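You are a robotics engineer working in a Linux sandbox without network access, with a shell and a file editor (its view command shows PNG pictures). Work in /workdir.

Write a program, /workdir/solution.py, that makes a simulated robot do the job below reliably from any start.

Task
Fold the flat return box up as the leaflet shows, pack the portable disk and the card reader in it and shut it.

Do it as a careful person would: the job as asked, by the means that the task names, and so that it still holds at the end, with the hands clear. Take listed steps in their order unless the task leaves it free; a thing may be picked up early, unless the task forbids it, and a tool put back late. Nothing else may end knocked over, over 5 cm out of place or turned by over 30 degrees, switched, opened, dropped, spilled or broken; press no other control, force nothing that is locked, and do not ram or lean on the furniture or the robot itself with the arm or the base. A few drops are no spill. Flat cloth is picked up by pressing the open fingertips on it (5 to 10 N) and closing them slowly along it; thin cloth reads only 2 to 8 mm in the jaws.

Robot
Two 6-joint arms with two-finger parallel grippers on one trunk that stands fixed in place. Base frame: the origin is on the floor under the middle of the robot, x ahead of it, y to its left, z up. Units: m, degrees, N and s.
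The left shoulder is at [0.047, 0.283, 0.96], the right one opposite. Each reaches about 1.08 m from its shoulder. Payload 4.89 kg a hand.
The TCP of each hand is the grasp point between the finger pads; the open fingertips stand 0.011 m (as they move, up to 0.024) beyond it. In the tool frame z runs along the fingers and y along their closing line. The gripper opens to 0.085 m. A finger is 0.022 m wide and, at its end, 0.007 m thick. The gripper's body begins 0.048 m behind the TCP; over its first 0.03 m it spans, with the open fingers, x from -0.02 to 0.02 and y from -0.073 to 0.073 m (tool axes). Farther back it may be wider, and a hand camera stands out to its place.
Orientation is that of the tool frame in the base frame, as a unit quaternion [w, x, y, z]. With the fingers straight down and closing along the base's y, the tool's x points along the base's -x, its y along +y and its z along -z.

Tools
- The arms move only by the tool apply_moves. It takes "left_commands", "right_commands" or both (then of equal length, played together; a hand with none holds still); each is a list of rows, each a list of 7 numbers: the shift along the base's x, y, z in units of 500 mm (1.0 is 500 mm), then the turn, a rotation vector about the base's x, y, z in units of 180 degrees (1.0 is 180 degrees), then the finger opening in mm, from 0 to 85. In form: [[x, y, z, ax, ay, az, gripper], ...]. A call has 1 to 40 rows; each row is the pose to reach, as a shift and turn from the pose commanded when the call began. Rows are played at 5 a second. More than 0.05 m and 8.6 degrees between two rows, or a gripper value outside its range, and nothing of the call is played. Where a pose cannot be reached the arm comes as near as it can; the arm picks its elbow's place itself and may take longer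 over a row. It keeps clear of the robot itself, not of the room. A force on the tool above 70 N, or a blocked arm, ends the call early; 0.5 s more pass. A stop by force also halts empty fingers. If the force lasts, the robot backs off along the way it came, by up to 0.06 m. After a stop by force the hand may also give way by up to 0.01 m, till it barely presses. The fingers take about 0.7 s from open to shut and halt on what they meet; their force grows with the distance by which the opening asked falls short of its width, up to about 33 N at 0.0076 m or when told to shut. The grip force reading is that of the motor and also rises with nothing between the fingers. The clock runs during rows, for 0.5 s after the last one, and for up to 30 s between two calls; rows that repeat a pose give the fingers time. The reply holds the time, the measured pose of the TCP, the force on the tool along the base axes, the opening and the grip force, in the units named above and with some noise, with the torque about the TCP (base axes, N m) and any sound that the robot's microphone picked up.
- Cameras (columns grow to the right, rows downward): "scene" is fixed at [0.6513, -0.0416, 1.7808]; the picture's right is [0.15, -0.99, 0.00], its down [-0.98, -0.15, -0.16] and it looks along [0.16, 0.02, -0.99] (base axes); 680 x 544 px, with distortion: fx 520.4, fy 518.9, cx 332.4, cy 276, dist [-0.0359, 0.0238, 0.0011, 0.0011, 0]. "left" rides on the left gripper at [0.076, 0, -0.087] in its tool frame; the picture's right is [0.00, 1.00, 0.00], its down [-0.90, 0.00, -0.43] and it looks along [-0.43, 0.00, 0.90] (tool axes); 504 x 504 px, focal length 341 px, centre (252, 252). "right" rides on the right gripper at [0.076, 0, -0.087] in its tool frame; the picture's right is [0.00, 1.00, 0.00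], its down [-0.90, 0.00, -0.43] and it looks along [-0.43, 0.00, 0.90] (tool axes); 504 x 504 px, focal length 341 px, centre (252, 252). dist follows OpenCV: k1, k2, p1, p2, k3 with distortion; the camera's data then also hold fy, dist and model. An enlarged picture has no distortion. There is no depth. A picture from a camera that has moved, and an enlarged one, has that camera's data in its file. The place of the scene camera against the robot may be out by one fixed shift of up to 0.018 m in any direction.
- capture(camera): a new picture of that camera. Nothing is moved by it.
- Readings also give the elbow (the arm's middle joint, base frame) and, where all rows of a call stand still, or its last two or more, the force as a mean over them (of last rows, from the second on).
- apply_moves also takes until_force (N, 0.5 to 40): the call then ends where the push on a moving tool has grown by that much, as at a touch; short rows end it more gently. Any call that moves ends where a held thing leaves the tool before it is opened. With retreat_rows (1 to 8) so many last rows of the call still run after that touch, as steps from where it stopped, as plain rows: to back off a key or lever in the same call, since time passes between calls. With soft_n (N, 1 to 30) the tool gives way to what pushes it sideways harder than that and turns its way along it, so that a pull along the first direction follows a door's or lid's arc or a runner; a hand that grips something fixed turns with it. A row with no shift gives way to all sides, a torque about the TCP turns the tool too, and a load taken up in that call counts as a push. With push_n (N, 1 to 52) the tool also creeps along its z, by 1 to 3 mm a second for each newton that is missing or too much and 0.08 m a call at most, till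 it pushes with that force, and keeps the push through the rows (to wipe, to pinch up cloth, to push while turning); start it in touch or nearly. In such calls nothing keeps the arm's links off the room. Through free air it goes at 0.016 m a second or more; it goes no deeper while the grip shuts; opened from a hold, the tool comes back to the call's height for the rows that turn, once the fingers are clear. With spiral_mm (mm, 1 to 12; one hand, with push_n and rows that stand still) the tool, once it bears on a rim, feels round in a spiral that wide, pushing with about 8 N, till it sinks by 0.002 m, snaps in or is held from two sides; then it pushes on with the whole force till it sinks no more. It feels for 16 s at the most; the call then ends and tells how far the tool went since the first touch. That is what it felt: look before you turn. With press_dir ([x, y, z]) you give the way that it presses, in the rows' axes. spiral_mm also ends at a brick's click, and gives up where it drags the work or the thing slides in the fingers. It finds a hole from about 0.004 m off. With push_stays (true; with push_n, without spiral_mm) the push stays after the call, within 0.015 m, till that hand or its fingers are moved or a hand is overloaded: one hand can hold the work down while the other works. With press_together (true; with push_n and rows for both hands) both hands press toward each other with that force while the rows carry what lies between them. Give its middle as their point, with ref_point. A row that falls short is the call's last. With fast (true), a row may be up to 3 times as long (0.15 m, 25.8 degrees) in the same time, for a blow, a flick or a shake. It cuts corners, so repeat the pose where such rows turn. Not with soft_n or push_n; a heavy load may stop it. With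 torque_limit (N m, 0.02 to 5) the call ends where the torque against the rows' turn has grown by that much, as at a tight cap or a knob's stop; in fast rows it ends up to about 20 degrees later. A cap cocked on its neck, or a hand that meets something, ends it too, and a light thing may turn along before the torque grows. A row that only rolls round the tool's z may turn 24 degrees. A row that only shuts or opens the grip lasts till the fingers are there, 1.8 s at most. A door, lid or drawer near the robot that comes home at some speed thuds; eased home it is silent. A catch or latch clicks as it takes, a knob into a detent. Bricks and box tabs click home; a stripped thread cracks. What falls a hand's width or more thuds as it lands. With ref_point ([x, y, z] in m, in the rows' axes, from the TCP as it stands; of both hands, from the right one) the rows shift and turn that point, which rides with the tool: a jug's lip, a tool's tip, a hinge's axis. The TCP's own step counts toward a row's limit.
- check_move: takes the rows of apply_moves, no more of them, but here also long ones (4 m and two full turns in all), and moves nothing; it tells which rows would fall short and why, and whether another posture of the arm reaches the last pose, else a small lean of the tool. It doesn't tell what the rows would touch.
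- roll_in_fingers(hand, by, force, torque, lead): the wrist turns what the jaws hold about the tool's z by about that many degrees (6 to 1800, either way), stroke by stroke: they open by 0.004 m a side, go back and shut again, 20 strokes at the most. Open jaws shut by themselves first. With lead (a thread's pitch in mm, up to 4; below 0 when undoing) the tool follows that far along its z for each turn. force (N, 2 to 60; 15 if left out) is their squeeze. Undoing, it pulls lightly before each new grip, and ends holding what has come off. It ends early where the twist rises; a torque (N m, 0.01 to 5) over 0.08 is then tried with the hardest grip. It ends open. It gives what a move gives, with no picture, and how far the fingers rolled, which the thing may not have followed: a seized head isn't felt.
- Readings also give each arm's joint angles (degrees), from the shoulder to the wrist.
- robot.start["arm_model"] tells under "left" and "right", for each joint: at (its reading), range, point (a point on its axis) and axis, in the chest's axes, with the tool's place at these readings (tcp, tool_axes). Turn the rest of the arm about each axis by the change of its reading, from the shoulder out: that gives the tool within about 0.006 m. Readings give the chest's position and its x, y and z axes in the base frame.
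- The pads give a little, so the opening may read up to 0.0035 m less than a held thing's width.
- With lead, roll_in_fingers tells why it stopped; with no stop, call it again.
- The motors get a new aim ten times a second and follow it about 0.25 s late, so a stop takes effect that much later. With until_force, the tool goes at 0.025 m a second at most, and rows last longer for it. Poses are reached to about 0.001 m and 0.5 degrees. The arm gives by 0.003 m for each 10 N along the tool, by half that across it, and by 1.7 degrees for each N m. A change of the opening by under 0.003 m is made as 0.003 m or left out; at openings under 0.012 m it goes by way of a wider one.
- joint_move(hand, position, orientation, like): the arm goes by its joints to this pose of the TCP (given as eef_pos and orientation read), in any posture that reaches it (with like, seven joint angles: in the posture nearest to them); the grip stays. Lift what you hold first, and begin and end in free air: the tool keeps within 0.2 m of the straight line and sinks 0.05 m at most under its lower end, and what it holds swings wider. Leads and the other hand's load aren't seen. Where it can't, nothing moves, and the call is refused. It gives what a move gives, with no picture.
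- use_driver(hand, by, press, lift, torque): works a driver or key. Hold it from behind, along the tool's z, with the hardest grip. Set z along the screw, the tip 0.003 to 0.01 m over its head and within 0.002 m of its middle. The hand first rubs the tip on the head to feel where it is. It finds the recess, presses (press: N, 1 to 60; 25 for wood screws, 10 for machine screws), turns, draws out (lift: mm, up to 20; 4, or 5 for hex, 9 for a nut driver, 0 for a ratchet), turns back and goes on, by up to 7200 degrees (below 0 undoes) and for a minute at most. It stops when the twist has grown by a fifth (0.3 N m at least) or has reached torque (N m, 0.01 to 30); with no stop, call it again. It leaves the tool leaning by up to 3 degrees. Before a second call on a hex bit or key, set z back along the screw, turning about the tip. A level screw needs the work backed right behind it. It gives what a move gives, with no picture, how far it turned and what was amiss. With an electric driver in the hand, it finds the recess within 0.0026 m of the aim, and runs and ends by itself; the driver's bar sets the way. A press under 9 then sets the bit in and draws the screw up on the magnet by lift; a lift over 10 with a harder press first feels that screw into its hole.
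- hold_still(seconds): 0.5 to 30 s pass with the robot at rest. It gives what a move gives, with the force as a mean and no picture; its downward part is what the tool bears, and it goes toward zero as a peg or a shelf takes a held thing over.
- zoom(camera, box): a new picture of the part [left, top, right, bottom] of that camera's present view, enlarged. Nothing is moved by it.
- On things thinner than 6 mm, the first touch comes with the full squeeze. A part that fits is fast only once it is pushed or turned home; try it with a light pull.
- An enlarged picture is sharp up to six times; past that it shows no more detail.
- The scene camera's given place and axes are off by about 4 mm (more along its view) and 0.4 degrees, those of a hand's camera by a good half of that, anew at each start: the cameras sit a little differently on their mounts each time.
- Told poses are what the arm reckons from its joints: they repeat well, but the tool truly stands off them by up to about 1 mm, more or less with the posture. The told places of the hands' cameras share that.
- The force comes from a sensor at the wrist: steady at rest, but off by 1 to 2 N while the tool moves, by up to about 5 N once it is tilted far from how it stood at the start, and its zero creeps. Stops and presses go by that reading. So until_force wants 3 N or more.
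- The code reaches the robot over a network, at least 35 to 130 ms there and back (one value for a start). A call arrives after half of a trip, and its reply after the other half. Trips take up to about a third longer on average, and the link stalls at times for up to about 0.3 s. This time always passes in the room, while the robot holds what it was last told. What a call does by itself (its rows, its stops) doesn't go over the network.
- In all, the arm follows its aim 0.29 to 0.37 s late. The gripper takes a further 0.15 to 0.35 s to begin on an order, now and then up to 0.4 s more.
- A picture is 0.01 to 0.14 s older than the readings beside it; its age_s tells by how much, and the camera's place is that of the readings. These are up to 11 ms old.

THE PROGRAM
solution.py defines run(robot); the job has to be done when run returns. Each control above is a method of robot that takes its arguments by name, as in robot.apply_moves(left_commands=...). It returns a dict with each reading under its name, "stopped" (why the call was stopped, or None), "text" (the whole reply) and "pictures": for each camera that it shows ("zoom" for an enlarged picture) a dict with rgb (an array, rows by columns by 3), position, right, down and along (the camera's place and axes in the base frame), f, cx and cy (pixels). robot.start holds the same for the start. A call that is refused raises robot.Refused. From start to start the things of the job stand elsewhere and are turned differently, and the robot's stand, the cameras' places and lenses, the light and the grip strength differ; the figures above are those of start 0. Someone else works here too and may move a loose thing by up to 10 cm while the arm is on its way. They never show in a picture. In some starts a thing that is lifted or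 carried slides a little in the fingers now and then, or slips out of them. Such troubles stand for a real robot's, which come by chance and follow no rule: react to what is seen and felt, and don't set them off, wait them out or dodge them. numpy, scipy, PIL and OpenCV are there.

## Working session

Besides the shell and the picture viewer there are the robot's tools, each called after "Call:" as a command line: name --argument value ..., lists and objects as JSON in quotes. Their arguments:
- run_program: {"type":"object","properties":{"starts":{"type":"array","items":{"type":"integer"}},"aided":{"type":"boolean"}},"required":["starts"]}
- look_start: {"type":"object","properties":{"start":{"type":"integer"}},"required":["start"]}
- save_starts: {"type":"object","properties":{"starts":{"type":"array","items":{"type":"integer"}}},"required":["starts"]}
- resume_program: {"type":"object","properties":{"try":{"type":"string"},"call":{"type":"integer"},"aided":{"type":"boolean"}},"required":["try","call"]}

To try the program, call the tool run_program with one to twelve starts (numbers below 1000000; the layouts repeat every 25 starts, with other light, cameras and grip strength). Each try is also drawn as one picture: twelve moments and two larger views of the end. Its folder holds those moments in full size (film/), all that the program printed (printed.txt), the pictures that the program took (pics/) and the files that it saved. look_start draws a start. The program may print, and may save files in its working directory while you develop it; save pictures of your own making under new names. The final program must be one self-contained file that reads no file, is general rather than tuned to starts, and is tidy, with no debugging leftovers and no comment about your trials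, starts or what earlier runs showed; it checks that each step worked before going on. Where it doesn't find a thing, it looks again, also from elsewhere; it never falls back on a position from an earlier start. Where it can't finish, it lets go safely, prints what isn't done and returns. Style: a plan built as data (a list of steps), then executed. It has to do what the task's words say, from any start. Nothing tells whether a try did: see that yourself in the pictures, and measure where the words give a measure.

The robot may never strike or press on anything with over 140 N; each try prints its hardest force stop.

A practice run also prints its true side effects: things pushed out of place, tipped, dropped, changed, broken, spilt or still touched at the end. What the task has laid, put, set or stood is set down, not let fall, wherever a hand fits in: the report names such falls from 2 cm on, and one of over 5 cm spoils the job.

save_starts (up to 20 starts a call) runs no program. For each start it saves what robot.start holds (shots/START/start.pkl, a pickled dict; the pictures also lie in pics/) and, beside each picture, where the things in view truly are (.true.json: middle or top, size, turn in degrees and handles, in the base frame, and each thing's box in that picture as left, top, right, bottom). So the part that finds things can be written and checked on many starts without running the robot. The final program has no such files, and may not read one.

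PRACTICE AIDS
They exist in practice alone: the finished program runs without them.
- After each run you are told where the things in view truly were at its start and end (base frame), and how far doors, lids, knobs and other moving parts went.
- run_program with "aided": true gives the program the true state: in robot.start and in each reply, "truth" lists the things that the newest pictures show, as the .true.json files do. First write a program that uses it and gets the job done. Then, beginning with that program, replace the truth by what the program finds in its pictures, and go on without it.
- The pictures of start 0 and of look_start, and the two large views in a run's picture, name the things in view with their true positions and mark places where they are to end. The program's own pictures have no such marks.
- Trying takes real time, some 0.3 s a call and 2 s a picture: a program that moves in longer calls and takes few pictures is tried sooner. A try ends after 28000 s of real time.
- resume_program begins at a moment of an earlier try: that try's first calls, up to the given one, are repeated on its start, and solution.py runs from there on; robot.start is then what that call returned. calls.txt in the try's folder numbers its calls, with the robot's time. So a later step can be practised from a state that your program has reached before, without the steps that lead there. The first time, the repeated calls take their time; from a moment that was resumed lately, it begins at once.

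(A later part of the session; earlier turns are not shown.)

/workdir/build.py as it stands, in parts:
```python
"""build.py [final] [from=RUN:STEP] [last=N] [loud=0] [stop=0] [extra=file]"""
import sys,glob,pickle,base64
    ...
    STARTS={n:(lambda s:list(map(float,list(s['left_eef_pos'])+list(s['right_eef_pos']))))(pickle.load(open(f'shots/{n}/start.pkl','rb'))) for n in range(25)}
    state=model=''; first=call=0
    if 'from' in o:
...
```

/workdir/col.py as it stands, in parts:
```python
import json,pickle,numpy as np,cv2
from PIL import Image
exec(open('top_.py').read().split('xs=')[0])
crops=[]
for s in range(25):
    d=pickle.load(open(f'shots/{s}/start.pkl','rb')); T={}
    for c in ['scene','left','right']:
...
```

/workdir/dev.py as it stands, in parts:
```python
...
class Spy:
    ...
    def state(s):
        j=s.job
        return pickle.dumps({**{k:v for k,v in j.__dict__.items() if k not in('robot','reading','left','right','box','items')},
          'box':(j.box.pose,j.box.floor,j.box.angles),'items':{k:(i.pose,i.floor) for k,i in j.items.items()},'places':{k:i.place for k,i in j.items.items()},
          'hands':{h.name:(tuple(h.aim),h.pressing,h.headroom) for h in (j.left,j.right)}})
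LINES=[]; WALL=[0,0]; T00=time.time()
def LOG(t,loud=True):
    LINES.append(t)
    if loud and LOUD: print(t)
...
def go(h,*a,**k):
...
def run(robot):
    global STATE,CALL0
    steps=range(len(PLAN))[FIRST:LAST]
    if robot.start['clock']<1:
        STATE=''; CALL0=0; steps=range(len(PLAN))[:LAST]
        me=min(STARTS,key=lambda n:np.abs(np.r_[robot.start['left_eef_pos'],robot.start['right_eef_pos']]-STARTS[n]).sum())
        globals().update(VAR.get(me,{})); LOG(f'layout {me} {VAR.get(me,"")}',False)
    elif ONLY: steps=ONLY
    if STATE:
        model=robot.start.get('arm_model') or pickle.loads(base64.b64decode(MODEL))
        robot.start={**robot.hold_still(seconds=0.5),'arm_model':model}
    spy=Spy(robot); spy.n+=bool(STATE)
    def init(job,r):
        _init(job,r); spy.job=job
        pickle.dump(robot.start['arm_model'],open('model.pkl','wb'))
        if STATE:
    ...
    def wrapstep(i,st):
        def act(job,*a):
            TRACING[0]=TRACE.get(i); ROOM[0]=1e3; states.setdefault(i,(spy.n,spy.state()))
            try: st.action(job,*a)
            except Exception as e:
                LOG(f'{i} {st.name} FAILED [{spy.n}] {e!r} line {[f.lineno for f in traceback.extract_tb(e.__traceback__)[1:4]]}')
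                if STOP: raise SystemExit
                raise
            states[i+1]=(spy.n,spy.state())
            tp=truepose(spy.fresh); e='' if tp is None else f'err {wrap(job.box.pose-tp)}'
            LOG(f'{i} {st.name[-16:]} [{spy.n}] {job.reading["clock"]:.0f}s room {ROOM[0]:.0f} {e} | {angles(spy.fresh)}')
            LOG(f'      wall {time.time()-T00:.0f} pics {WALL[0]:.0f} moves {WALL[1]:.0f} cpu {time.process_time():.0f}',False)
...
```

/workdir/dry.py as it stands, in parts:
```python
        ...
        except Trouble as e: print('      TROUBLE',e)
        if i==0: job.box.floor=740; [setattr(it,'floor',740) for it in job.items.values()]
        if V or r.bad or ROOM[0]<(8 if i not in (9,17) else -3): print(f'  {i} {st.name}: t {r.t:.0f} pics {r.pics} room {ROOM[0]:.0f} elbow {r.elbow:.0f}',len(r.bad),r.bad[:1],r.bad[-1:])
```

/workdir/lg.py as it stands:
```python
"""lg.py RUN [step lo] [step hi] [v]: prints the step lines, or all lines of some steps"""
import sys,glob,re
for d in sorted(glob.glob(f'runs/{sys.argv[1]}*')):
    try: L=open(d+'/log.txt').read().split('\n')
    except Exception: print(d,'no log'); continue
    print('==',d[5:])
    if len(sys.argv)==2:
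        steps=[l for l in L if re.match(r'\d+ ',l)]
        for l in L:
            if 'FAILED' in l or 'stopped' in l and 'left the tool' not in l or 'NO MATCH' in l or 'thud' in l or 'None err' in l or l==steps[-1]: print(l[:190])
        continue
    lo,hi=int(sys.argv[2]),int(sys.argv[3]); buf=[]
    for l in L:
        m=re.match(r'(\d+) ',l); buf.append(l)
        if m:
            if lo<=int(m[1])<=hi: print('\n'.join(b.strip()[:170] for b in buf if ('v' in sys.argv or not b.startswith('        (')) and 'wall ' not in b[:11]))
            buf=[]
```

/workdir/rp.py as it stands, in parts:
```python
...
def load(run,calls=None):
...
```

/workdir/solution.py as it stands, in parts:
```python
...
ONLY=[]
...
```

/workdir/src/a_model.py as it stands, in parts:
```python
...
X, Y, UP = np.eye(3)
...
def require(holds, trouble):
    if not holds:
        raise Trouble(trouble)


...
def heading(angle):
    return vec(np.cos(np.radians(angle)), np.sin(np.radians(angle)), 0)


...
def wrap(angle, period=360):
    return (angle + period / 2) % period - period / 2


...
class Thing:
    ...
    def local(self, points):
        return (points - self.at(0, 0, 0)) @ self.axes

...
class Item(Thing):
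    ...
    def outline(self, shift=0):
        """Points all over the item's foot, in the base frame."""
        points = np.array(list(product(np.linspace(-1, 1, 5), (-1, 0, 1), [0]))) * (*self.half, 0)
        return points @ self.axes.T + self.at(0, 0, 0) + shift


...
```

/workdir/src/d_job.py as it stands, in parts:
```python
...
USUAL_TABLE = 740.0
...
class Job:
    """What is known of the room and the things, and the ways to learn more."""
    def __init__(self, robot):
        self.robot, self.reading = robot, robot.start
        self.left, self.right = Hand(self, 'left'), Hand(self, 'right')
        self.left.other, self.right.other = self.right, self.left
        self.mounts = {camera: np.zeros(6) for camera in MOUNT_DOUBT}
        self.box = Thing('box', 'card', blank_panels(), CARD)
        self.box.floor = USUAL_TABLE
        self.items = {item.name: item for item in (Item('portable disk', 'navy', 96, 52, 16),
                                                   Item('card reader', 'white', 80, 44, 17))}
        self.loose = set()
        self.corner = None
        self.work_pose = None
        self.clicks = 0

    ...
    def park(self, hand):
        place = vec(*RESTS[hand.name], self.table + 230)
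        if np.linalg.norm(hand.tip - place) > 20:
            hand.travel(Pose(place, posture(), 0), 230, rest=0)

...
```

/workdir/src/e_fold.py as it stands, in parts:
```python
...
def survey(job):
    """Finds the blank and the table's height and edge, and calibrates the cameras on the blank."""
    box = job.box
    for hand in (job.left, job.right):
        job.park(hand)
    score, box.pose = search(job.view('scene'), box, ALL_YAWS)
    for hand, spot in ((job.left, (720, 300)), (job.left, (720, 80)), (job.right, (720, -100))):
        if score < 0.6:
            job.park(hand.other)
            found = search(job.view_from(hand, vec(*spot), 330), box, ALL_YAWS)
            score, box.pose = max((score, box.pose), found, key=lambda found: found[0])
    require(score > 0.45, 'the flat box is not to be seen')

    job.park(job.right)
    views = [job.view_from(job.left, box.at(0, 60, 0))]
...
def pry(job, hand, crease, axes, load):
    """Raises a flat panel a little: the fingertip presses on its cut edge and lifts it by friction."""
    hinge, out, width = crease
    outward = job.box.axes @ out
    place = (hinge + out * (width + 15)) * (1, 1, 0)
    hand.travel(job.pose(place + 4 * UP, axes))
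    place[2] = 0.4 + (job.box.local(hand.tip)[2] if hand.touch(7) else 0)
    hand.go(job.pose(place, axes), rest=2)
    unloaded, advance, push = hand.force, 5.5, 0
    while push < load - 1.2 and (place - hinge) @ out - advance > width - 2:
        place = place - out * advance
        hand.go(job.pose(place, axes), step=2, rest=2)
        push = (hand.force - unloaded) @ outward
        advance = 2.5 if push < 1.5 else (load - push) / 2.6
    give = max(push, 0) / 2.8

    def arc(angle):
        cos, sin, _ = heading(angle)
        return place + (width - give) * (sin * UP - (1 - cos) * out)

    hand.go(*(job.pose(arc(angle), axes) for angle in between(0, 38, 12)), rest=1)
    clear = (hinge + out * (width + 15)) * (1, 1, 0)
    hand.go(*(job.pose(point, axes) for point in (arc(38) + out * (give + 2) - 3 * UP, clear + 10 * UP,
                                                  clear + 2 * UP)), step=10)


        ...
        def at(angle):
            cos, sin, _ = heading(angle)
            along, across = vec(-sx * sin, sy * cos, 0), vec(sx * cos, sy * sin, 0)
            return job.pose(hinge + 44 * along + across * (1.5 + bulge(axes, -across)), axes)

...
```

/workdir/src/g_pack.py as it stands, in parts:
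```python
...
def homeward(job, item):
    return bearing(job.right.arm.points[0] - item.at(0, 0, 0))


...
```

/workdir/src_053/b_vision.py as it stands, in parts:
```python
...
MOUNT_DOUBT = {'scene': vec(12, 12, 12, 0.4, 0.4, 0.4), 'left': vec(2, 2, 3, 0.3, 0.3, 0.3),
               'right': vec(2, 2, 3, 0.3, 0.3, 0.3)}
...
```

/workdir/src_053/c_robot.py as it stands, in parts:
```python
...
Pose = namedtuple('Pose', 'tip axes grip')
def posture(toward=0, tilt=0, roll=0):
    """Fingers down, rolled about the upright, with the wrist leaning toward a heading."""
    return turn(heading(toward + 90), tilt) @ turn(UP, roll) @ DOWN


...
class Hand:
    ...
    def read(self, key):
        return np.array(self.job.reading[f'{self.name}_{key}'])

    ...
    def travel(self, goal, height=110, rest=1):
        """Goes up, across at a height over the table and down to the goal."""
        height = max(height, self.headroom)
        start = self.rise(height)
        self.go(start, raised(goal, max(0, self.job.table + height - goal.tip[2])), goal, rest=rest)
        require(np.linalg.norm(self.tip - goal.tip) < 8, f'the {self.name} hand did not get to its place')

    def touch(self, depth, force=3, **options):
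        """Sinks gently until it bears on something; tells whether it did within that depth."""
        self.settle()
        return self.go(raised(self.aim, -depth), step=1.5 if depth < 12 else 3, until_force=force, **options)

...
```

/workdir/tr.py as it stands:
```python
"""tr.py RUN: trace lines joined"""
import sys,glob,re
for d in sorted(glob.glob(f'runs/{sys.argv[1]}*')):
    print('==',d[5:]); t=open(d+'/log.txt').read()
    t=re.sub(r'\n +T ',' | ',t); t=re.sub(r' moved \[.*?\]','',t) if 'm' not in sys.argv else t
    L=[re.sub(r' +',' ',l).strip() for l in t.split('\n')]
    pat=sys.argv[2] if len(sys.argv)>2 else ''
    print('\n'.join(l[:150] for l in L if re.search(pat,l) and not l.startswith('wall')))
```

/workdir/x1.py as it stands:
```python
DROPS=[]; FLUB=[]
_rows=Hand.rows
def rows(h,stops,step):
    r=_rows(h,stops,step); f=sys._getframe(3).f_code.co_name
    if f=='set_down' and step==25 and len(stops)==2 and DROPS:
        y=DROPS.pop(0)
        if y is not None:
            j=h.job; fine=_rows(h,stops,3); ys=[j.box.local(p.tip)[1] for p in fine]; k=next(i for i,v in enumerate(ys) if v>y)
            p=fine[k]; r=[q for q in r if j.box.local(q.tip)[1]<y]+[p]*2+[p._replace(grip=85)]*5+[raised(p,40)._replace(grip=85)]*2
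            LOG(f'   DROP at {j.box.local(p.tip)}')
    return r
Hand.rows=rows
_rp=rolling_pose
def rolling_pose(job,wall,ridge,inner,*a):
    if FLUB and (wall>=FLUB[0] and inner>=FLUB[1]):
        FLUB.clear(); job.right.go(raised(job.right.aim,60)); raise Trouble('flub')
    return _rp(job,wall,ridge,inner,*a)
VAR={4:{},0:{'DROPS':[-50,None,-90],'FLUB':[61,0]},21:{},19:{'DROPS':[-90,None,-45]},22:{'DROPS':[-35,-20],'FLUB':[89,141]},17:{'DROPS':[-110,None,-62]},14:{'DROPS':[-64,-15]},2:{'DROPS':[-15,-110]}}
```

```bash
cd /workdir && python3 - <<'EOF'
def sub(f,a,b,n=1):
    s=open(f).read(); assert s.count(a)>=1,(f,a); open(f,'w').write(s.replace(a,b) if n==0 else s.replace(a,b,n))
sub('src/e_fold.py','''    place[2] = 0.4 + (job.box.local(hand.tip)[2] if hand.touch(7) else 0)
''','''    require(hand.touch(10), 'the table is not where it was felt before')
    place[2] = job.box.local(hand.tip)[2] + 0.4
''')
s=open('build.py').read()
a=s.index("    STARTS="); b=s.index("    state=model")
s=s[:a]+'''    import json
    STARTS={}
    for n in range(25):
        t=[t for f in glob.glob(f'shots/{n}/pics/*.true.json') for t in json.load(open(f))['things'] if t['name']=='flat return box'][0]
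        STARTS[n]=[1000*t['centre'][0],1000*t['centre'][1],t['yaw']]
'''+s[b:]
open('build.py','w').write(s)
s=open('dev.py').read()
a=s.index("        me=min(STARTS"); b=s.index("    elif ONLY")
s=s[:a]+s[b:]
s=s.replace("            states[i+1]=(spy.n,spy.state())\n","""            if i==0:
                me=min(STARTS,key=lambda n:np.abs(wrap(job.box.pose-STARTS[n])).sum())
                globals().update(VAR.get(me,{})); LOG(f'layout {me} {VAR.get(me,"")}',False)
            states[i+1]=(spy.n,spy.state())
""")
open('dev.py','w').write(s)
EOF
python3 lg.py 054_start4 17 17 v | cut -c1-130 | head -40; python3 tr.py 054 'lock_front r|click|FAILED' | head -40
```

```text
== 054_start4
(232) travel r [ 221.2 -371.2  149.4] F [ 1.  -0.4 -0.4] gap 0.0
[233] seen card reader [1021.  -199.3   15.4] err [-0.  -1.3  0.4]
(234) travel r [ 256.1 -320.4   45.4] F [ 0.7 -0.9  0.3] gap 66.3
(236) take r [ 256.  -320.5   22.9] F [ 0.4 -0.4  0. ] gap 66.3
(237) touch r [ 256.1 -320.7    4.7] F [ 0.3 -0.6  0. ] gap 66.3
(238) set_jaws r [ 256.  -320.6    4.8] F [ 0.8 -0.6  0. ] gap 44.1
(239) set_down r [-24.4   5.4  76.7] F [ 0.9 -1.  -1.1] gap 44.1
(240) touch r [-23.8   5.4   7.6] F [ 0.4 -0.6  0.7] gap 44.1 touch
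(241) set_jaws r [-23.8   5.4   7.6] F [ 0.7 -0.3 -0.1] gap 52.6
(242) set_down r [-24.1 -28.7  79.7] F [ 0.9 -0.3 -1. ] gap 52.6
(243) travel r [-34.4 -49.  150.7] F [ 0.9 -0.2 -0.4] gap 0.0
[244] match r bw 24 f 64 lw 88 lid 2 rw 86 [768.2 122.3  -0.1] err [-0.  -1.3 -0.3] | bw 26 fw 90 iw 93 lbe 88 llw 87 ls 90 lf 64 
[244] seen card reader [744. 127.  85.] err [ 0.  1. -5.] in box [-24.2   4.6   0. ]
17  the card reader [244] 606s room 226 err [-0.  -1.3 -0.3] | bw 26 fw 90 iw 93 lbe 88 llw 87 ls 90 lf 64 rbe 88 rfe 90 rs 89 wt 
== 054_start42
(231) travel r [ 157.2 -335.2  149.6] F [-0.6  0.9  1.7] gap 0.0
[232] seen card reader [ 960.2 -164.8  -83.6] err [-0.8 -0.8 -0.6]
(233) travel r [ 239.5 -282.5   31.8] F [-0.1  0.8  1.9] gap 24.0
(234) touch r [ 239.1 -282.6    9.5] F [-0.5  0.4  1.9] gap 24.0
(235) push r [ 199.6 -285.6    8.8] F [-0.4  1.4  2.3] gap 24.0
(236) push r [ 205.1 -285.1    8.6] F [-0.8  1.3  2.3] gap 24.0
(237) travel r [ 128.2 -339.3  149.7] F [-1.1  1.1  1.5] gap 0.0
[238] seen card reader [ 928.9 -167.2  -83.8] err [-1.1 -0.2  0.2]
(239) travel r [ 160.9 -287.7   42.6] F [-1.3  1.5  1.4] gap 65.6
(241) take r [ 161.3 -287.8   21.5] F [-0.6  1.8  1. ] gap 65.6
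(242) touch r [ 160.8 -287.6    2.7] F [-0.7  1.1  0.9] gap 65.6
(243) set_jaws r [ 160.8 -287.6    3.1] F [-0.5  1.1  1.1] gap 44.2
(244) set_down r [-24.7   5.1  74.2] F [-0.8  0.8  0.2] gap 44.2
(245) touch r [-24.4   5.4  11.5] F [0.  0.9 2. ] gap 44.2 touch
(246) set_jaws r [-24.5   5.4  11.5] F [-0.1  0.7  1.3] gap 53.1
(247) set_down r [-24.  -15.8  88.4] F [-1.4  1.6  0. ] gap 53.1
(248) travel r [-34.2 -48.9 150.4] F [-0.7  0.8  1.3] gap 0.0
[249] match r bw 23 f 65 lw 87 lid 1 rw 87 [765.8 121.7  -0.2] err [-1.6 -1.9 -0.6] | bw 26 fw 90 iw 93 lbe 88 llw 86 ls 89 lf 65 
[249] seen card reader [741. 127. -90.] err [-1.  1.  0.] in box [-24.8   5.2   0. ]
17  the card reader [249] 622s room 191 err [-1.6 -1.9 -0.6] | bw 26 fw 90 iw 93 lbe 88 llw 86 ls 89 lf 65 rbe 88 rfe 90 rs 89 wt 
== 054_start44
(240) travel r [ 188.4 -231.5  150. ] F [-0.  -0.9  1.1] gap 0.0
[241] seen card reader [959.3 -57.8 -70.8] err [-0.7  0.2  0.2]
(242) travel r [ 262.6 -163.9   31.5] F [ 0.1 -0.4  1. ] gap 24.0
== 054_start25
8 crease the inner wall FAILED [112] Trouble('the inner wall did not stay up') line [928, 22]
(140) lock_front r [ 0.5 -140.3 24.2] F [ 2.5 -3.6 1.4] gap 0.0
(141) lock_front r [ 0.1 -125.4 45. ] F [ 2.4 -4. -0.3] gap 0.0
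(142) lock_front r [ 0.2 -101.9 61.3] F [ 3.4 -3.8 2.5] gap 0.0
(143) lock_front r [ 0.3 -114.4 51.4] F [ 0.9 -2.4 3.8] gap 42.0
(144) lock_front r [ 0.2 -101.6 48. ] F [ 2.9 -2.8 3.7] gap 42.0
(145) lock_front r [ 0.3 -87. 48.7] F [ 2.5 -3.2 5.2] gap 42.3
(146) lock_front r [ 0.3 -67.2 46.1] F [ 2.4 -3. 4.3] gap 42.0
(147) lock_front r [ -0. -62.5 40. ] F [ 2.1 -0.9 5. ] gap 39.6
(148) lock_front r [ 0. -63.6 30.8] F [0.9 0.4 4.5] gap 32.5
(149) lock_front r [ -0.4 -66.3 26. ] F [1.1 1.7 7.5] gap 23.6
(151) lock_front r [ -0.3 -72.8 14.5] F [0.5 4.8 0.8] gap 12.8
(152) lock_front r [ -0.1 -73.5 13.9] F [-1.4 0.1 0.6] gap 9.2
[158] heard click, click
== 054_start27
(119) lock_front r [ 0.5 -140.8 23.9] F [ 0.2 -4.6 0.9] gap 0.0
(120) lock_front r [ 0.2 -125.3 44.5] F [-0.9 -5. -0.1] gap 0.0
(121) lock_front r [ 0.4 -102.1 61.2] F [ 0.9 -3.6 1.6] gap 0.0
(122) lock_front r [ 0.6 -114.8 51.9] F [ 1.5 -2.7 3.7] gap 41.9
(123) lock_front r [ 0.4 -102.3 48.2] F [ 0.7 -3.1 2.4] gap 41.9
(124) lock_front r [ 0.9 -86.4 49.3] F [ 0.7 -2.6 3. ] gap 42.2
(125) lock_front r [ 0.4 -67.2 46.4] F [ 0.6 -3.1 3.9] gap 42.2
(126) lock_front r [ 0. -61.8 40.2] F [ 1.2 -0.1 2.8] gap 39.7
(127) lock_front r [ 0.1 -62.8 30.4] F [0.8 2.2 2.2] gap 32.0
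(128) lock_front r [ -0.4 -65.8 25.6] F [-0.6 3.3 6.4] gap 22.7
(130) lock_front r [ -1.2 -73.5 14.3] F [-1.5 6.1 -0.6] gap 13.1
(131) lock_front r [ -1.1 -72.5 14.3] F [-1.4 6.2 -0.9] gap 9.3
[137] heard click, click
== 054_start39
(123) lock_front r [ 0.5 -141.1 24. ] F [-3.1 -5. 0.8] gap 0.0
(124) lock_front r [ 0.2 -126.2 45.5] F [-0.5 -5.5 -0.2] gap 0.0
(125) lock_front r [ 0.2 -102.7 61.4] F [-1.7 -5.3 1. ] gap 0.0
(126) lock_front r [ 0.3 -114.8 52.7] F [-1.9 -3.7 2.9] gap 42.0
(127) lock_front r [ 0.3 -102.2 48.1] F [-4.3 -5.3 1. ] gap 42.0
(128) lock_front r [ 0.4 -86.8 49.5] F [-4. -5.3 1. ] gap 42.5
(129) lock_front r [ 0.5 -67.4 47.1] F [-3. -5.5 1.6] gap 42.5
(130) lock_front r [ 0.4 -62.7 40.2] F [-0.3 -2.2 2.2] gap 37.6
(131) lock_front r [ 0.2 -64.6 31.1] F [-1.8 -0.4 2.2] gap 31.7
(132) lock_front r [ -0.3 -67. 26.3] F [-1.2 -1.5 7.7] gap 24.0
```

```bash
cd /workdir && cat > t5.py <<'EOF'
import glob,pickle,sys,re,numpy as np
for d in sorted(sum((glob.glob(f'runs/{a}*') for a in sys.argv[1:]),[])):
    try: P=pickle.load(open(d+'/pics.pkl','rb')); L=open(d+'/log.txt').read()
    except Exception: continue
    acts=[(int(m[1]),m[2]) for m in re.finditer(r'\((\d+)\) (push|slide|drag|swivel|set_down|push_aside|draw_in|bring|set_jaws) ',L)]
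    last={}; out=[]
    for n,c,p,t,s in P:
        for k in('portable disk','card reader','back wall'):
            if k in t:
                v=1000*np.array((t[k].get('pivot') or t[k]['centre'])[:2])
                if k in last and np.linalg.norm(v-last[k][1])>8:
                    a={x for m,x in acts if last[k][0]<m<n and (x=='bring')==(k=='back wall')}
                    if not a or (k!='back wall' and a=={'set_jaws'}): out.append(f'{k} [{last[k][0]}->{n}] {last[k][1].round()}->{v.round()}')
                last[k]=n,v
    print(d[5:],P[0][0],P[-1][0],*out)
EOF
python3 t5.py 04 05 2>&1 | cut -c1-260; python3 lg.py 046_start4 17 17 v | head -14 | cut -c1-130
```

```text
040_start0 3 122
040_start22 3 152
040_start8 3 127
041_start0 3 117
041_start18 3 118
041_start22 3 126
041_start4 3 257 back wall [118->147] [767. 303.]->[767. 201.] portable disk [239->254] [819. 132.]->[822.  86.] card reader [239->254] [746. 128.]->[749.  80.] back wall [239->254] [770. 203.]->[771. 152.]
042_start0 3 133
042_start18 3 133
042_start22 3 141
042_start4 3 132
043_start4 208 208
044_start1 3 382 back wall [118->147] [770. 302.]->[767. 200.] portable disk [299->376] [818. 127.]->[821.  92.] card reader [299->376] [746. 127.]->[749.  92.] back wall [299->376] [770. 201.]->[771. 162.]
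044_start16 3 282 back wall [116->146] [773. 303.]->[767. 198.]
044_start23 3 294 back wall [119->149] [746. 302.]->[741. 197.]
044_start4 3 387 back wall [119->151] [770. 302.]->[766. 198.] portable disk [304->381] [817. 128.]->[819.  81.] card reader [304->381] [746. 125.]->[747.  76.] back wall [304->381] [769. 200.]->[769. 150.]
044_start8 3 316 back wall [126->159] [773. 303.]->[767. 198.]
044_start9 3 384 back wall [124->155] [768. 302.]->[766. 198.]
046_start1 3 265
046_start16 3 294
046_start18 3 297 portable disk [280->294] [791. 123.]->[793. 114.] card reader [280->294] [719. 120.]->[720. 112.] back wall [275->294] [744. 196.]->[745. 188.]
046_start23 3 315
046_start4 3 255 card reader [235->237] [1021. -198.]->[1092. -179.]
046_start8 3 314
047_start16 263 263
048_start16 263 340
049_start25 3 161
049_start27 3 262
049_start39 3 270
049_start4 3 173
049_start42 3 274
049_start44 3 273
049_start46 3 345 portable disk [217->226] [ 752. -110.]->[759.  -4.] back wall [256->262] [742. 209.]->[738. 228.] back wall [274->282] [738. 228.]->[728. 251.] portable disk [306->312] [757.  65.]->[757.  20.] back wall [317->323] [739. 204.]->[734. 225.]
049_start47 3 272
054_start25 3 283
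054_start27 3 259
054_start39 3 267
054_start4 3 262
054_start42 3 267
054_start44 3 276
054_start46 3 288 card reader [239->248] [ 974. -141.]->[945. -75.]
054_start47 3 346 portable disk [260->266] [793.  31.]->[790.  51.] portable disk [284->291] [786. 216.]->[786. 127.]
== 046_start4
(234) travel r [ 222.4 -369.3  149.9] F [ 0.9 -0.4 -0.5] gap 0.0
[235] seen card reader [1021.  -199.2   15.4] err [-0.  -1.2  0.4]
(236) travel r [ 256.9 -319.5   44.4] F [ 0.6 -0.5  0.2] gap 65.9
(238) travel r [ 220.2 -368.9  150.3] F [ 0.7 -0.1 -0.8] gap 0.0
[239] seen card reader [1094.8 -179.7   14.9] err [ 0.8 -0.7 -0.1]
(240) travel r [ 227.1 -362.5  150.4] F [ 0.8 -0.4 -0.5] gap 0.0
[241] seen card reader [1095.1 -179.7   14.8] err [ 1.1 -0.7 -0.2]
17 pack the card reader FAILED [241] Trouble('the card reader cannot be pushed to a better place') line [1314, 1264, 1240]
(242) travel l [-210.5  377.5  230.9] F [ 0.4 -1.1  0.1] gap 0.0
(243) travel r [-206.2 -383.5  230.3] F [0.2 0.  0. ] gap 0.0
(244) travel l [ -0.5  59.6 229.3] F [ 0.1 -0.7 -0.1] gap 0.0
[245] match l bw 25 f 58 lw 88 lid 1 rw 87 [768.5 123.9  -0. ] err [0.3 0.5 0.2] | bw 26 fw 90 iw 93 lbe 88 llw 88 ls 90 lf 62 rbe
(246) travel l [-88.6 300.7 230.6] F [ 0.2 -1.1 -0.1] gap 0.0
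```

```bash
cd /workdir && python3 - <<'EOF'
def sub(f,a,b,n=1):
    s=open(f).read(); assert s.count(a)>=1,(f,a); open(f,'w').write(s.replace(a,b) if n==0 else s.replace(a,b,n))
sub('src/e_fold.py','''    box = job.box
    for hand in (job.left, job.right):
        job.park(hand)
''','''    box = job.box
    box.floor, job.mounts = USUAL_TABLE, {camera: np.zeros(6) for camera in MOUNT_DOUBT}
    for hand in (job.left, job.right):
        job.park(hand)
''')
sub('src/d_job.py','''        self.mounts = {camera: np.zeros(6) for camera in MOUNT_DOUBT}
''','''        self.mounts = None
''')
sub('src/d_job.py','''        self.box.floor = USUAL_TABLE
''','')
EOF
cat >> x1.py <<'EOF'

SHOVE={}; JUMP={}
_found=found
def found(job,item):
    if item.name in SHOVE and job.work_pose[1]<200:
        R=SHOVE.pop(item.name); _found(job,item); h=job.right; home=homeward(job,item); way=-heading(home)
        mid=item.at(0,0,0); length=R-np.linalg.norm((mid-h.arm.points[0])[:2]); depth=((mid-item.outline())@way).max()
        ax=posture(home+15,50,home+15); p=mid+11*UP-way*(depth+18)
        h.travel(Pose(p,ax,30),90); h.go(Pose(p+way*(length+10),ax,30),step=10,rest=1); h.go(Pose(p,ax,30)); LOG(f'   SHOVE {length:.0f}')
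    return _found(job,item)
_pin=Job.pin
def pin(job,hold):
    k=len([l for l in LINES if l[:1].isdigit() and 'FAILED' not in l])
    if k in JUMP: job.box.pose=job.box.pose+JUMP.pop(k); LOG('   JUMP')
    return _pin(job,hold)
Job.pin=pin
VAR={4:{'SHOVE':{'card reader':1060},'DROPS':[-50]},0:{'DROPS':[-60,-62],'FLUB':[61,0]},16:{'SHOVE':{'card reader':1050}},23:{'SHOVE':{'card reader':1070},'DROPS':[-40]},
 18:{'SHOVE':{'portable disk':1070},'FLUB':[89,141]},3:{'JUMP':{1:(-60,70,0)},'DROPS':[-110,None,-75]},5:{'JUMP':{3:(50,-70,0)},'DROPS':[-72]},6:{'JUMP':{11:(30,-80,0)},'DROPS':[-25,-100]}}
EOF
python3 - <<'EOF'
import pickle,json,glob,numpy as np
for n in range(25):
    T={t['name']:t for f in glob.glob(f'/workdir/shots/{n}/pics/*.true.json') for t in json.load(open(f))['things']}
    print(n,*[f"{k[:4]} r{np.hypot(1000*T[k]['centre'][0]-60,1000*T[k]['centre'][1]+420):.0f} rel{(T[k]['yaw']-np.degrees(np.arctan2(1000*T[k]['centre'][1]+420,1000*T[k]['centre'][0]-60))+90)%180-90:.0f}" for k in('portable disk','card reader') if k in T],end=' | ')
EOF
python3 dry.py 0 && python3 build.py loud=0 stop=0 extra=x1.py
```

```text
0 port r730 rel-70 card r952 rel46 | 1 port r750 rel-43 card r965 rel35 | 2 port r815 rel-64 card r739 rel44 | 3 port r691 rel18 card r763 rel71 | 4 port r833 rel-48 card r986 rel2 | 5 port r707 rel-73 card r862 rel-83 | 6 port r699 rel-84 card r818 rel36 | 7 port r800 rel-54 card r959 rel63 | 8 port r792 rel66 card r908 rel-51 | 9 port r806 rel-38 card r842 rel-87 | 10 port r656 rel53 card r822 rel86 | 11 port r670 rel-60 card r853 rel39 | 12 port r681 rel58 card r862 rel-18 | 13 port r879 rel-54 card r733 rel-43 | 14 port r666 rel89 card r851 rel-34 | 15 port r729 rel19 card r944 rel25 | 16 port r801 rel30 card r968 rel-66 | 17 port r783 rel-57 card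 r937 rel81 | 18 port r1014 rel-80 card r793 rel86 | 19 port r781 rel56 card r970 rel87 | 20 port r737 rel-73 card r900 rel83 | 21 port r758 rel-7 card r981 rel-65 | 22 port r783 rel-7 card r859 rel-46 | 23 port r739 rel-15 card r994 rel-83 | 24 port r875 rel-33 card r752 rel-39 | start 0
```

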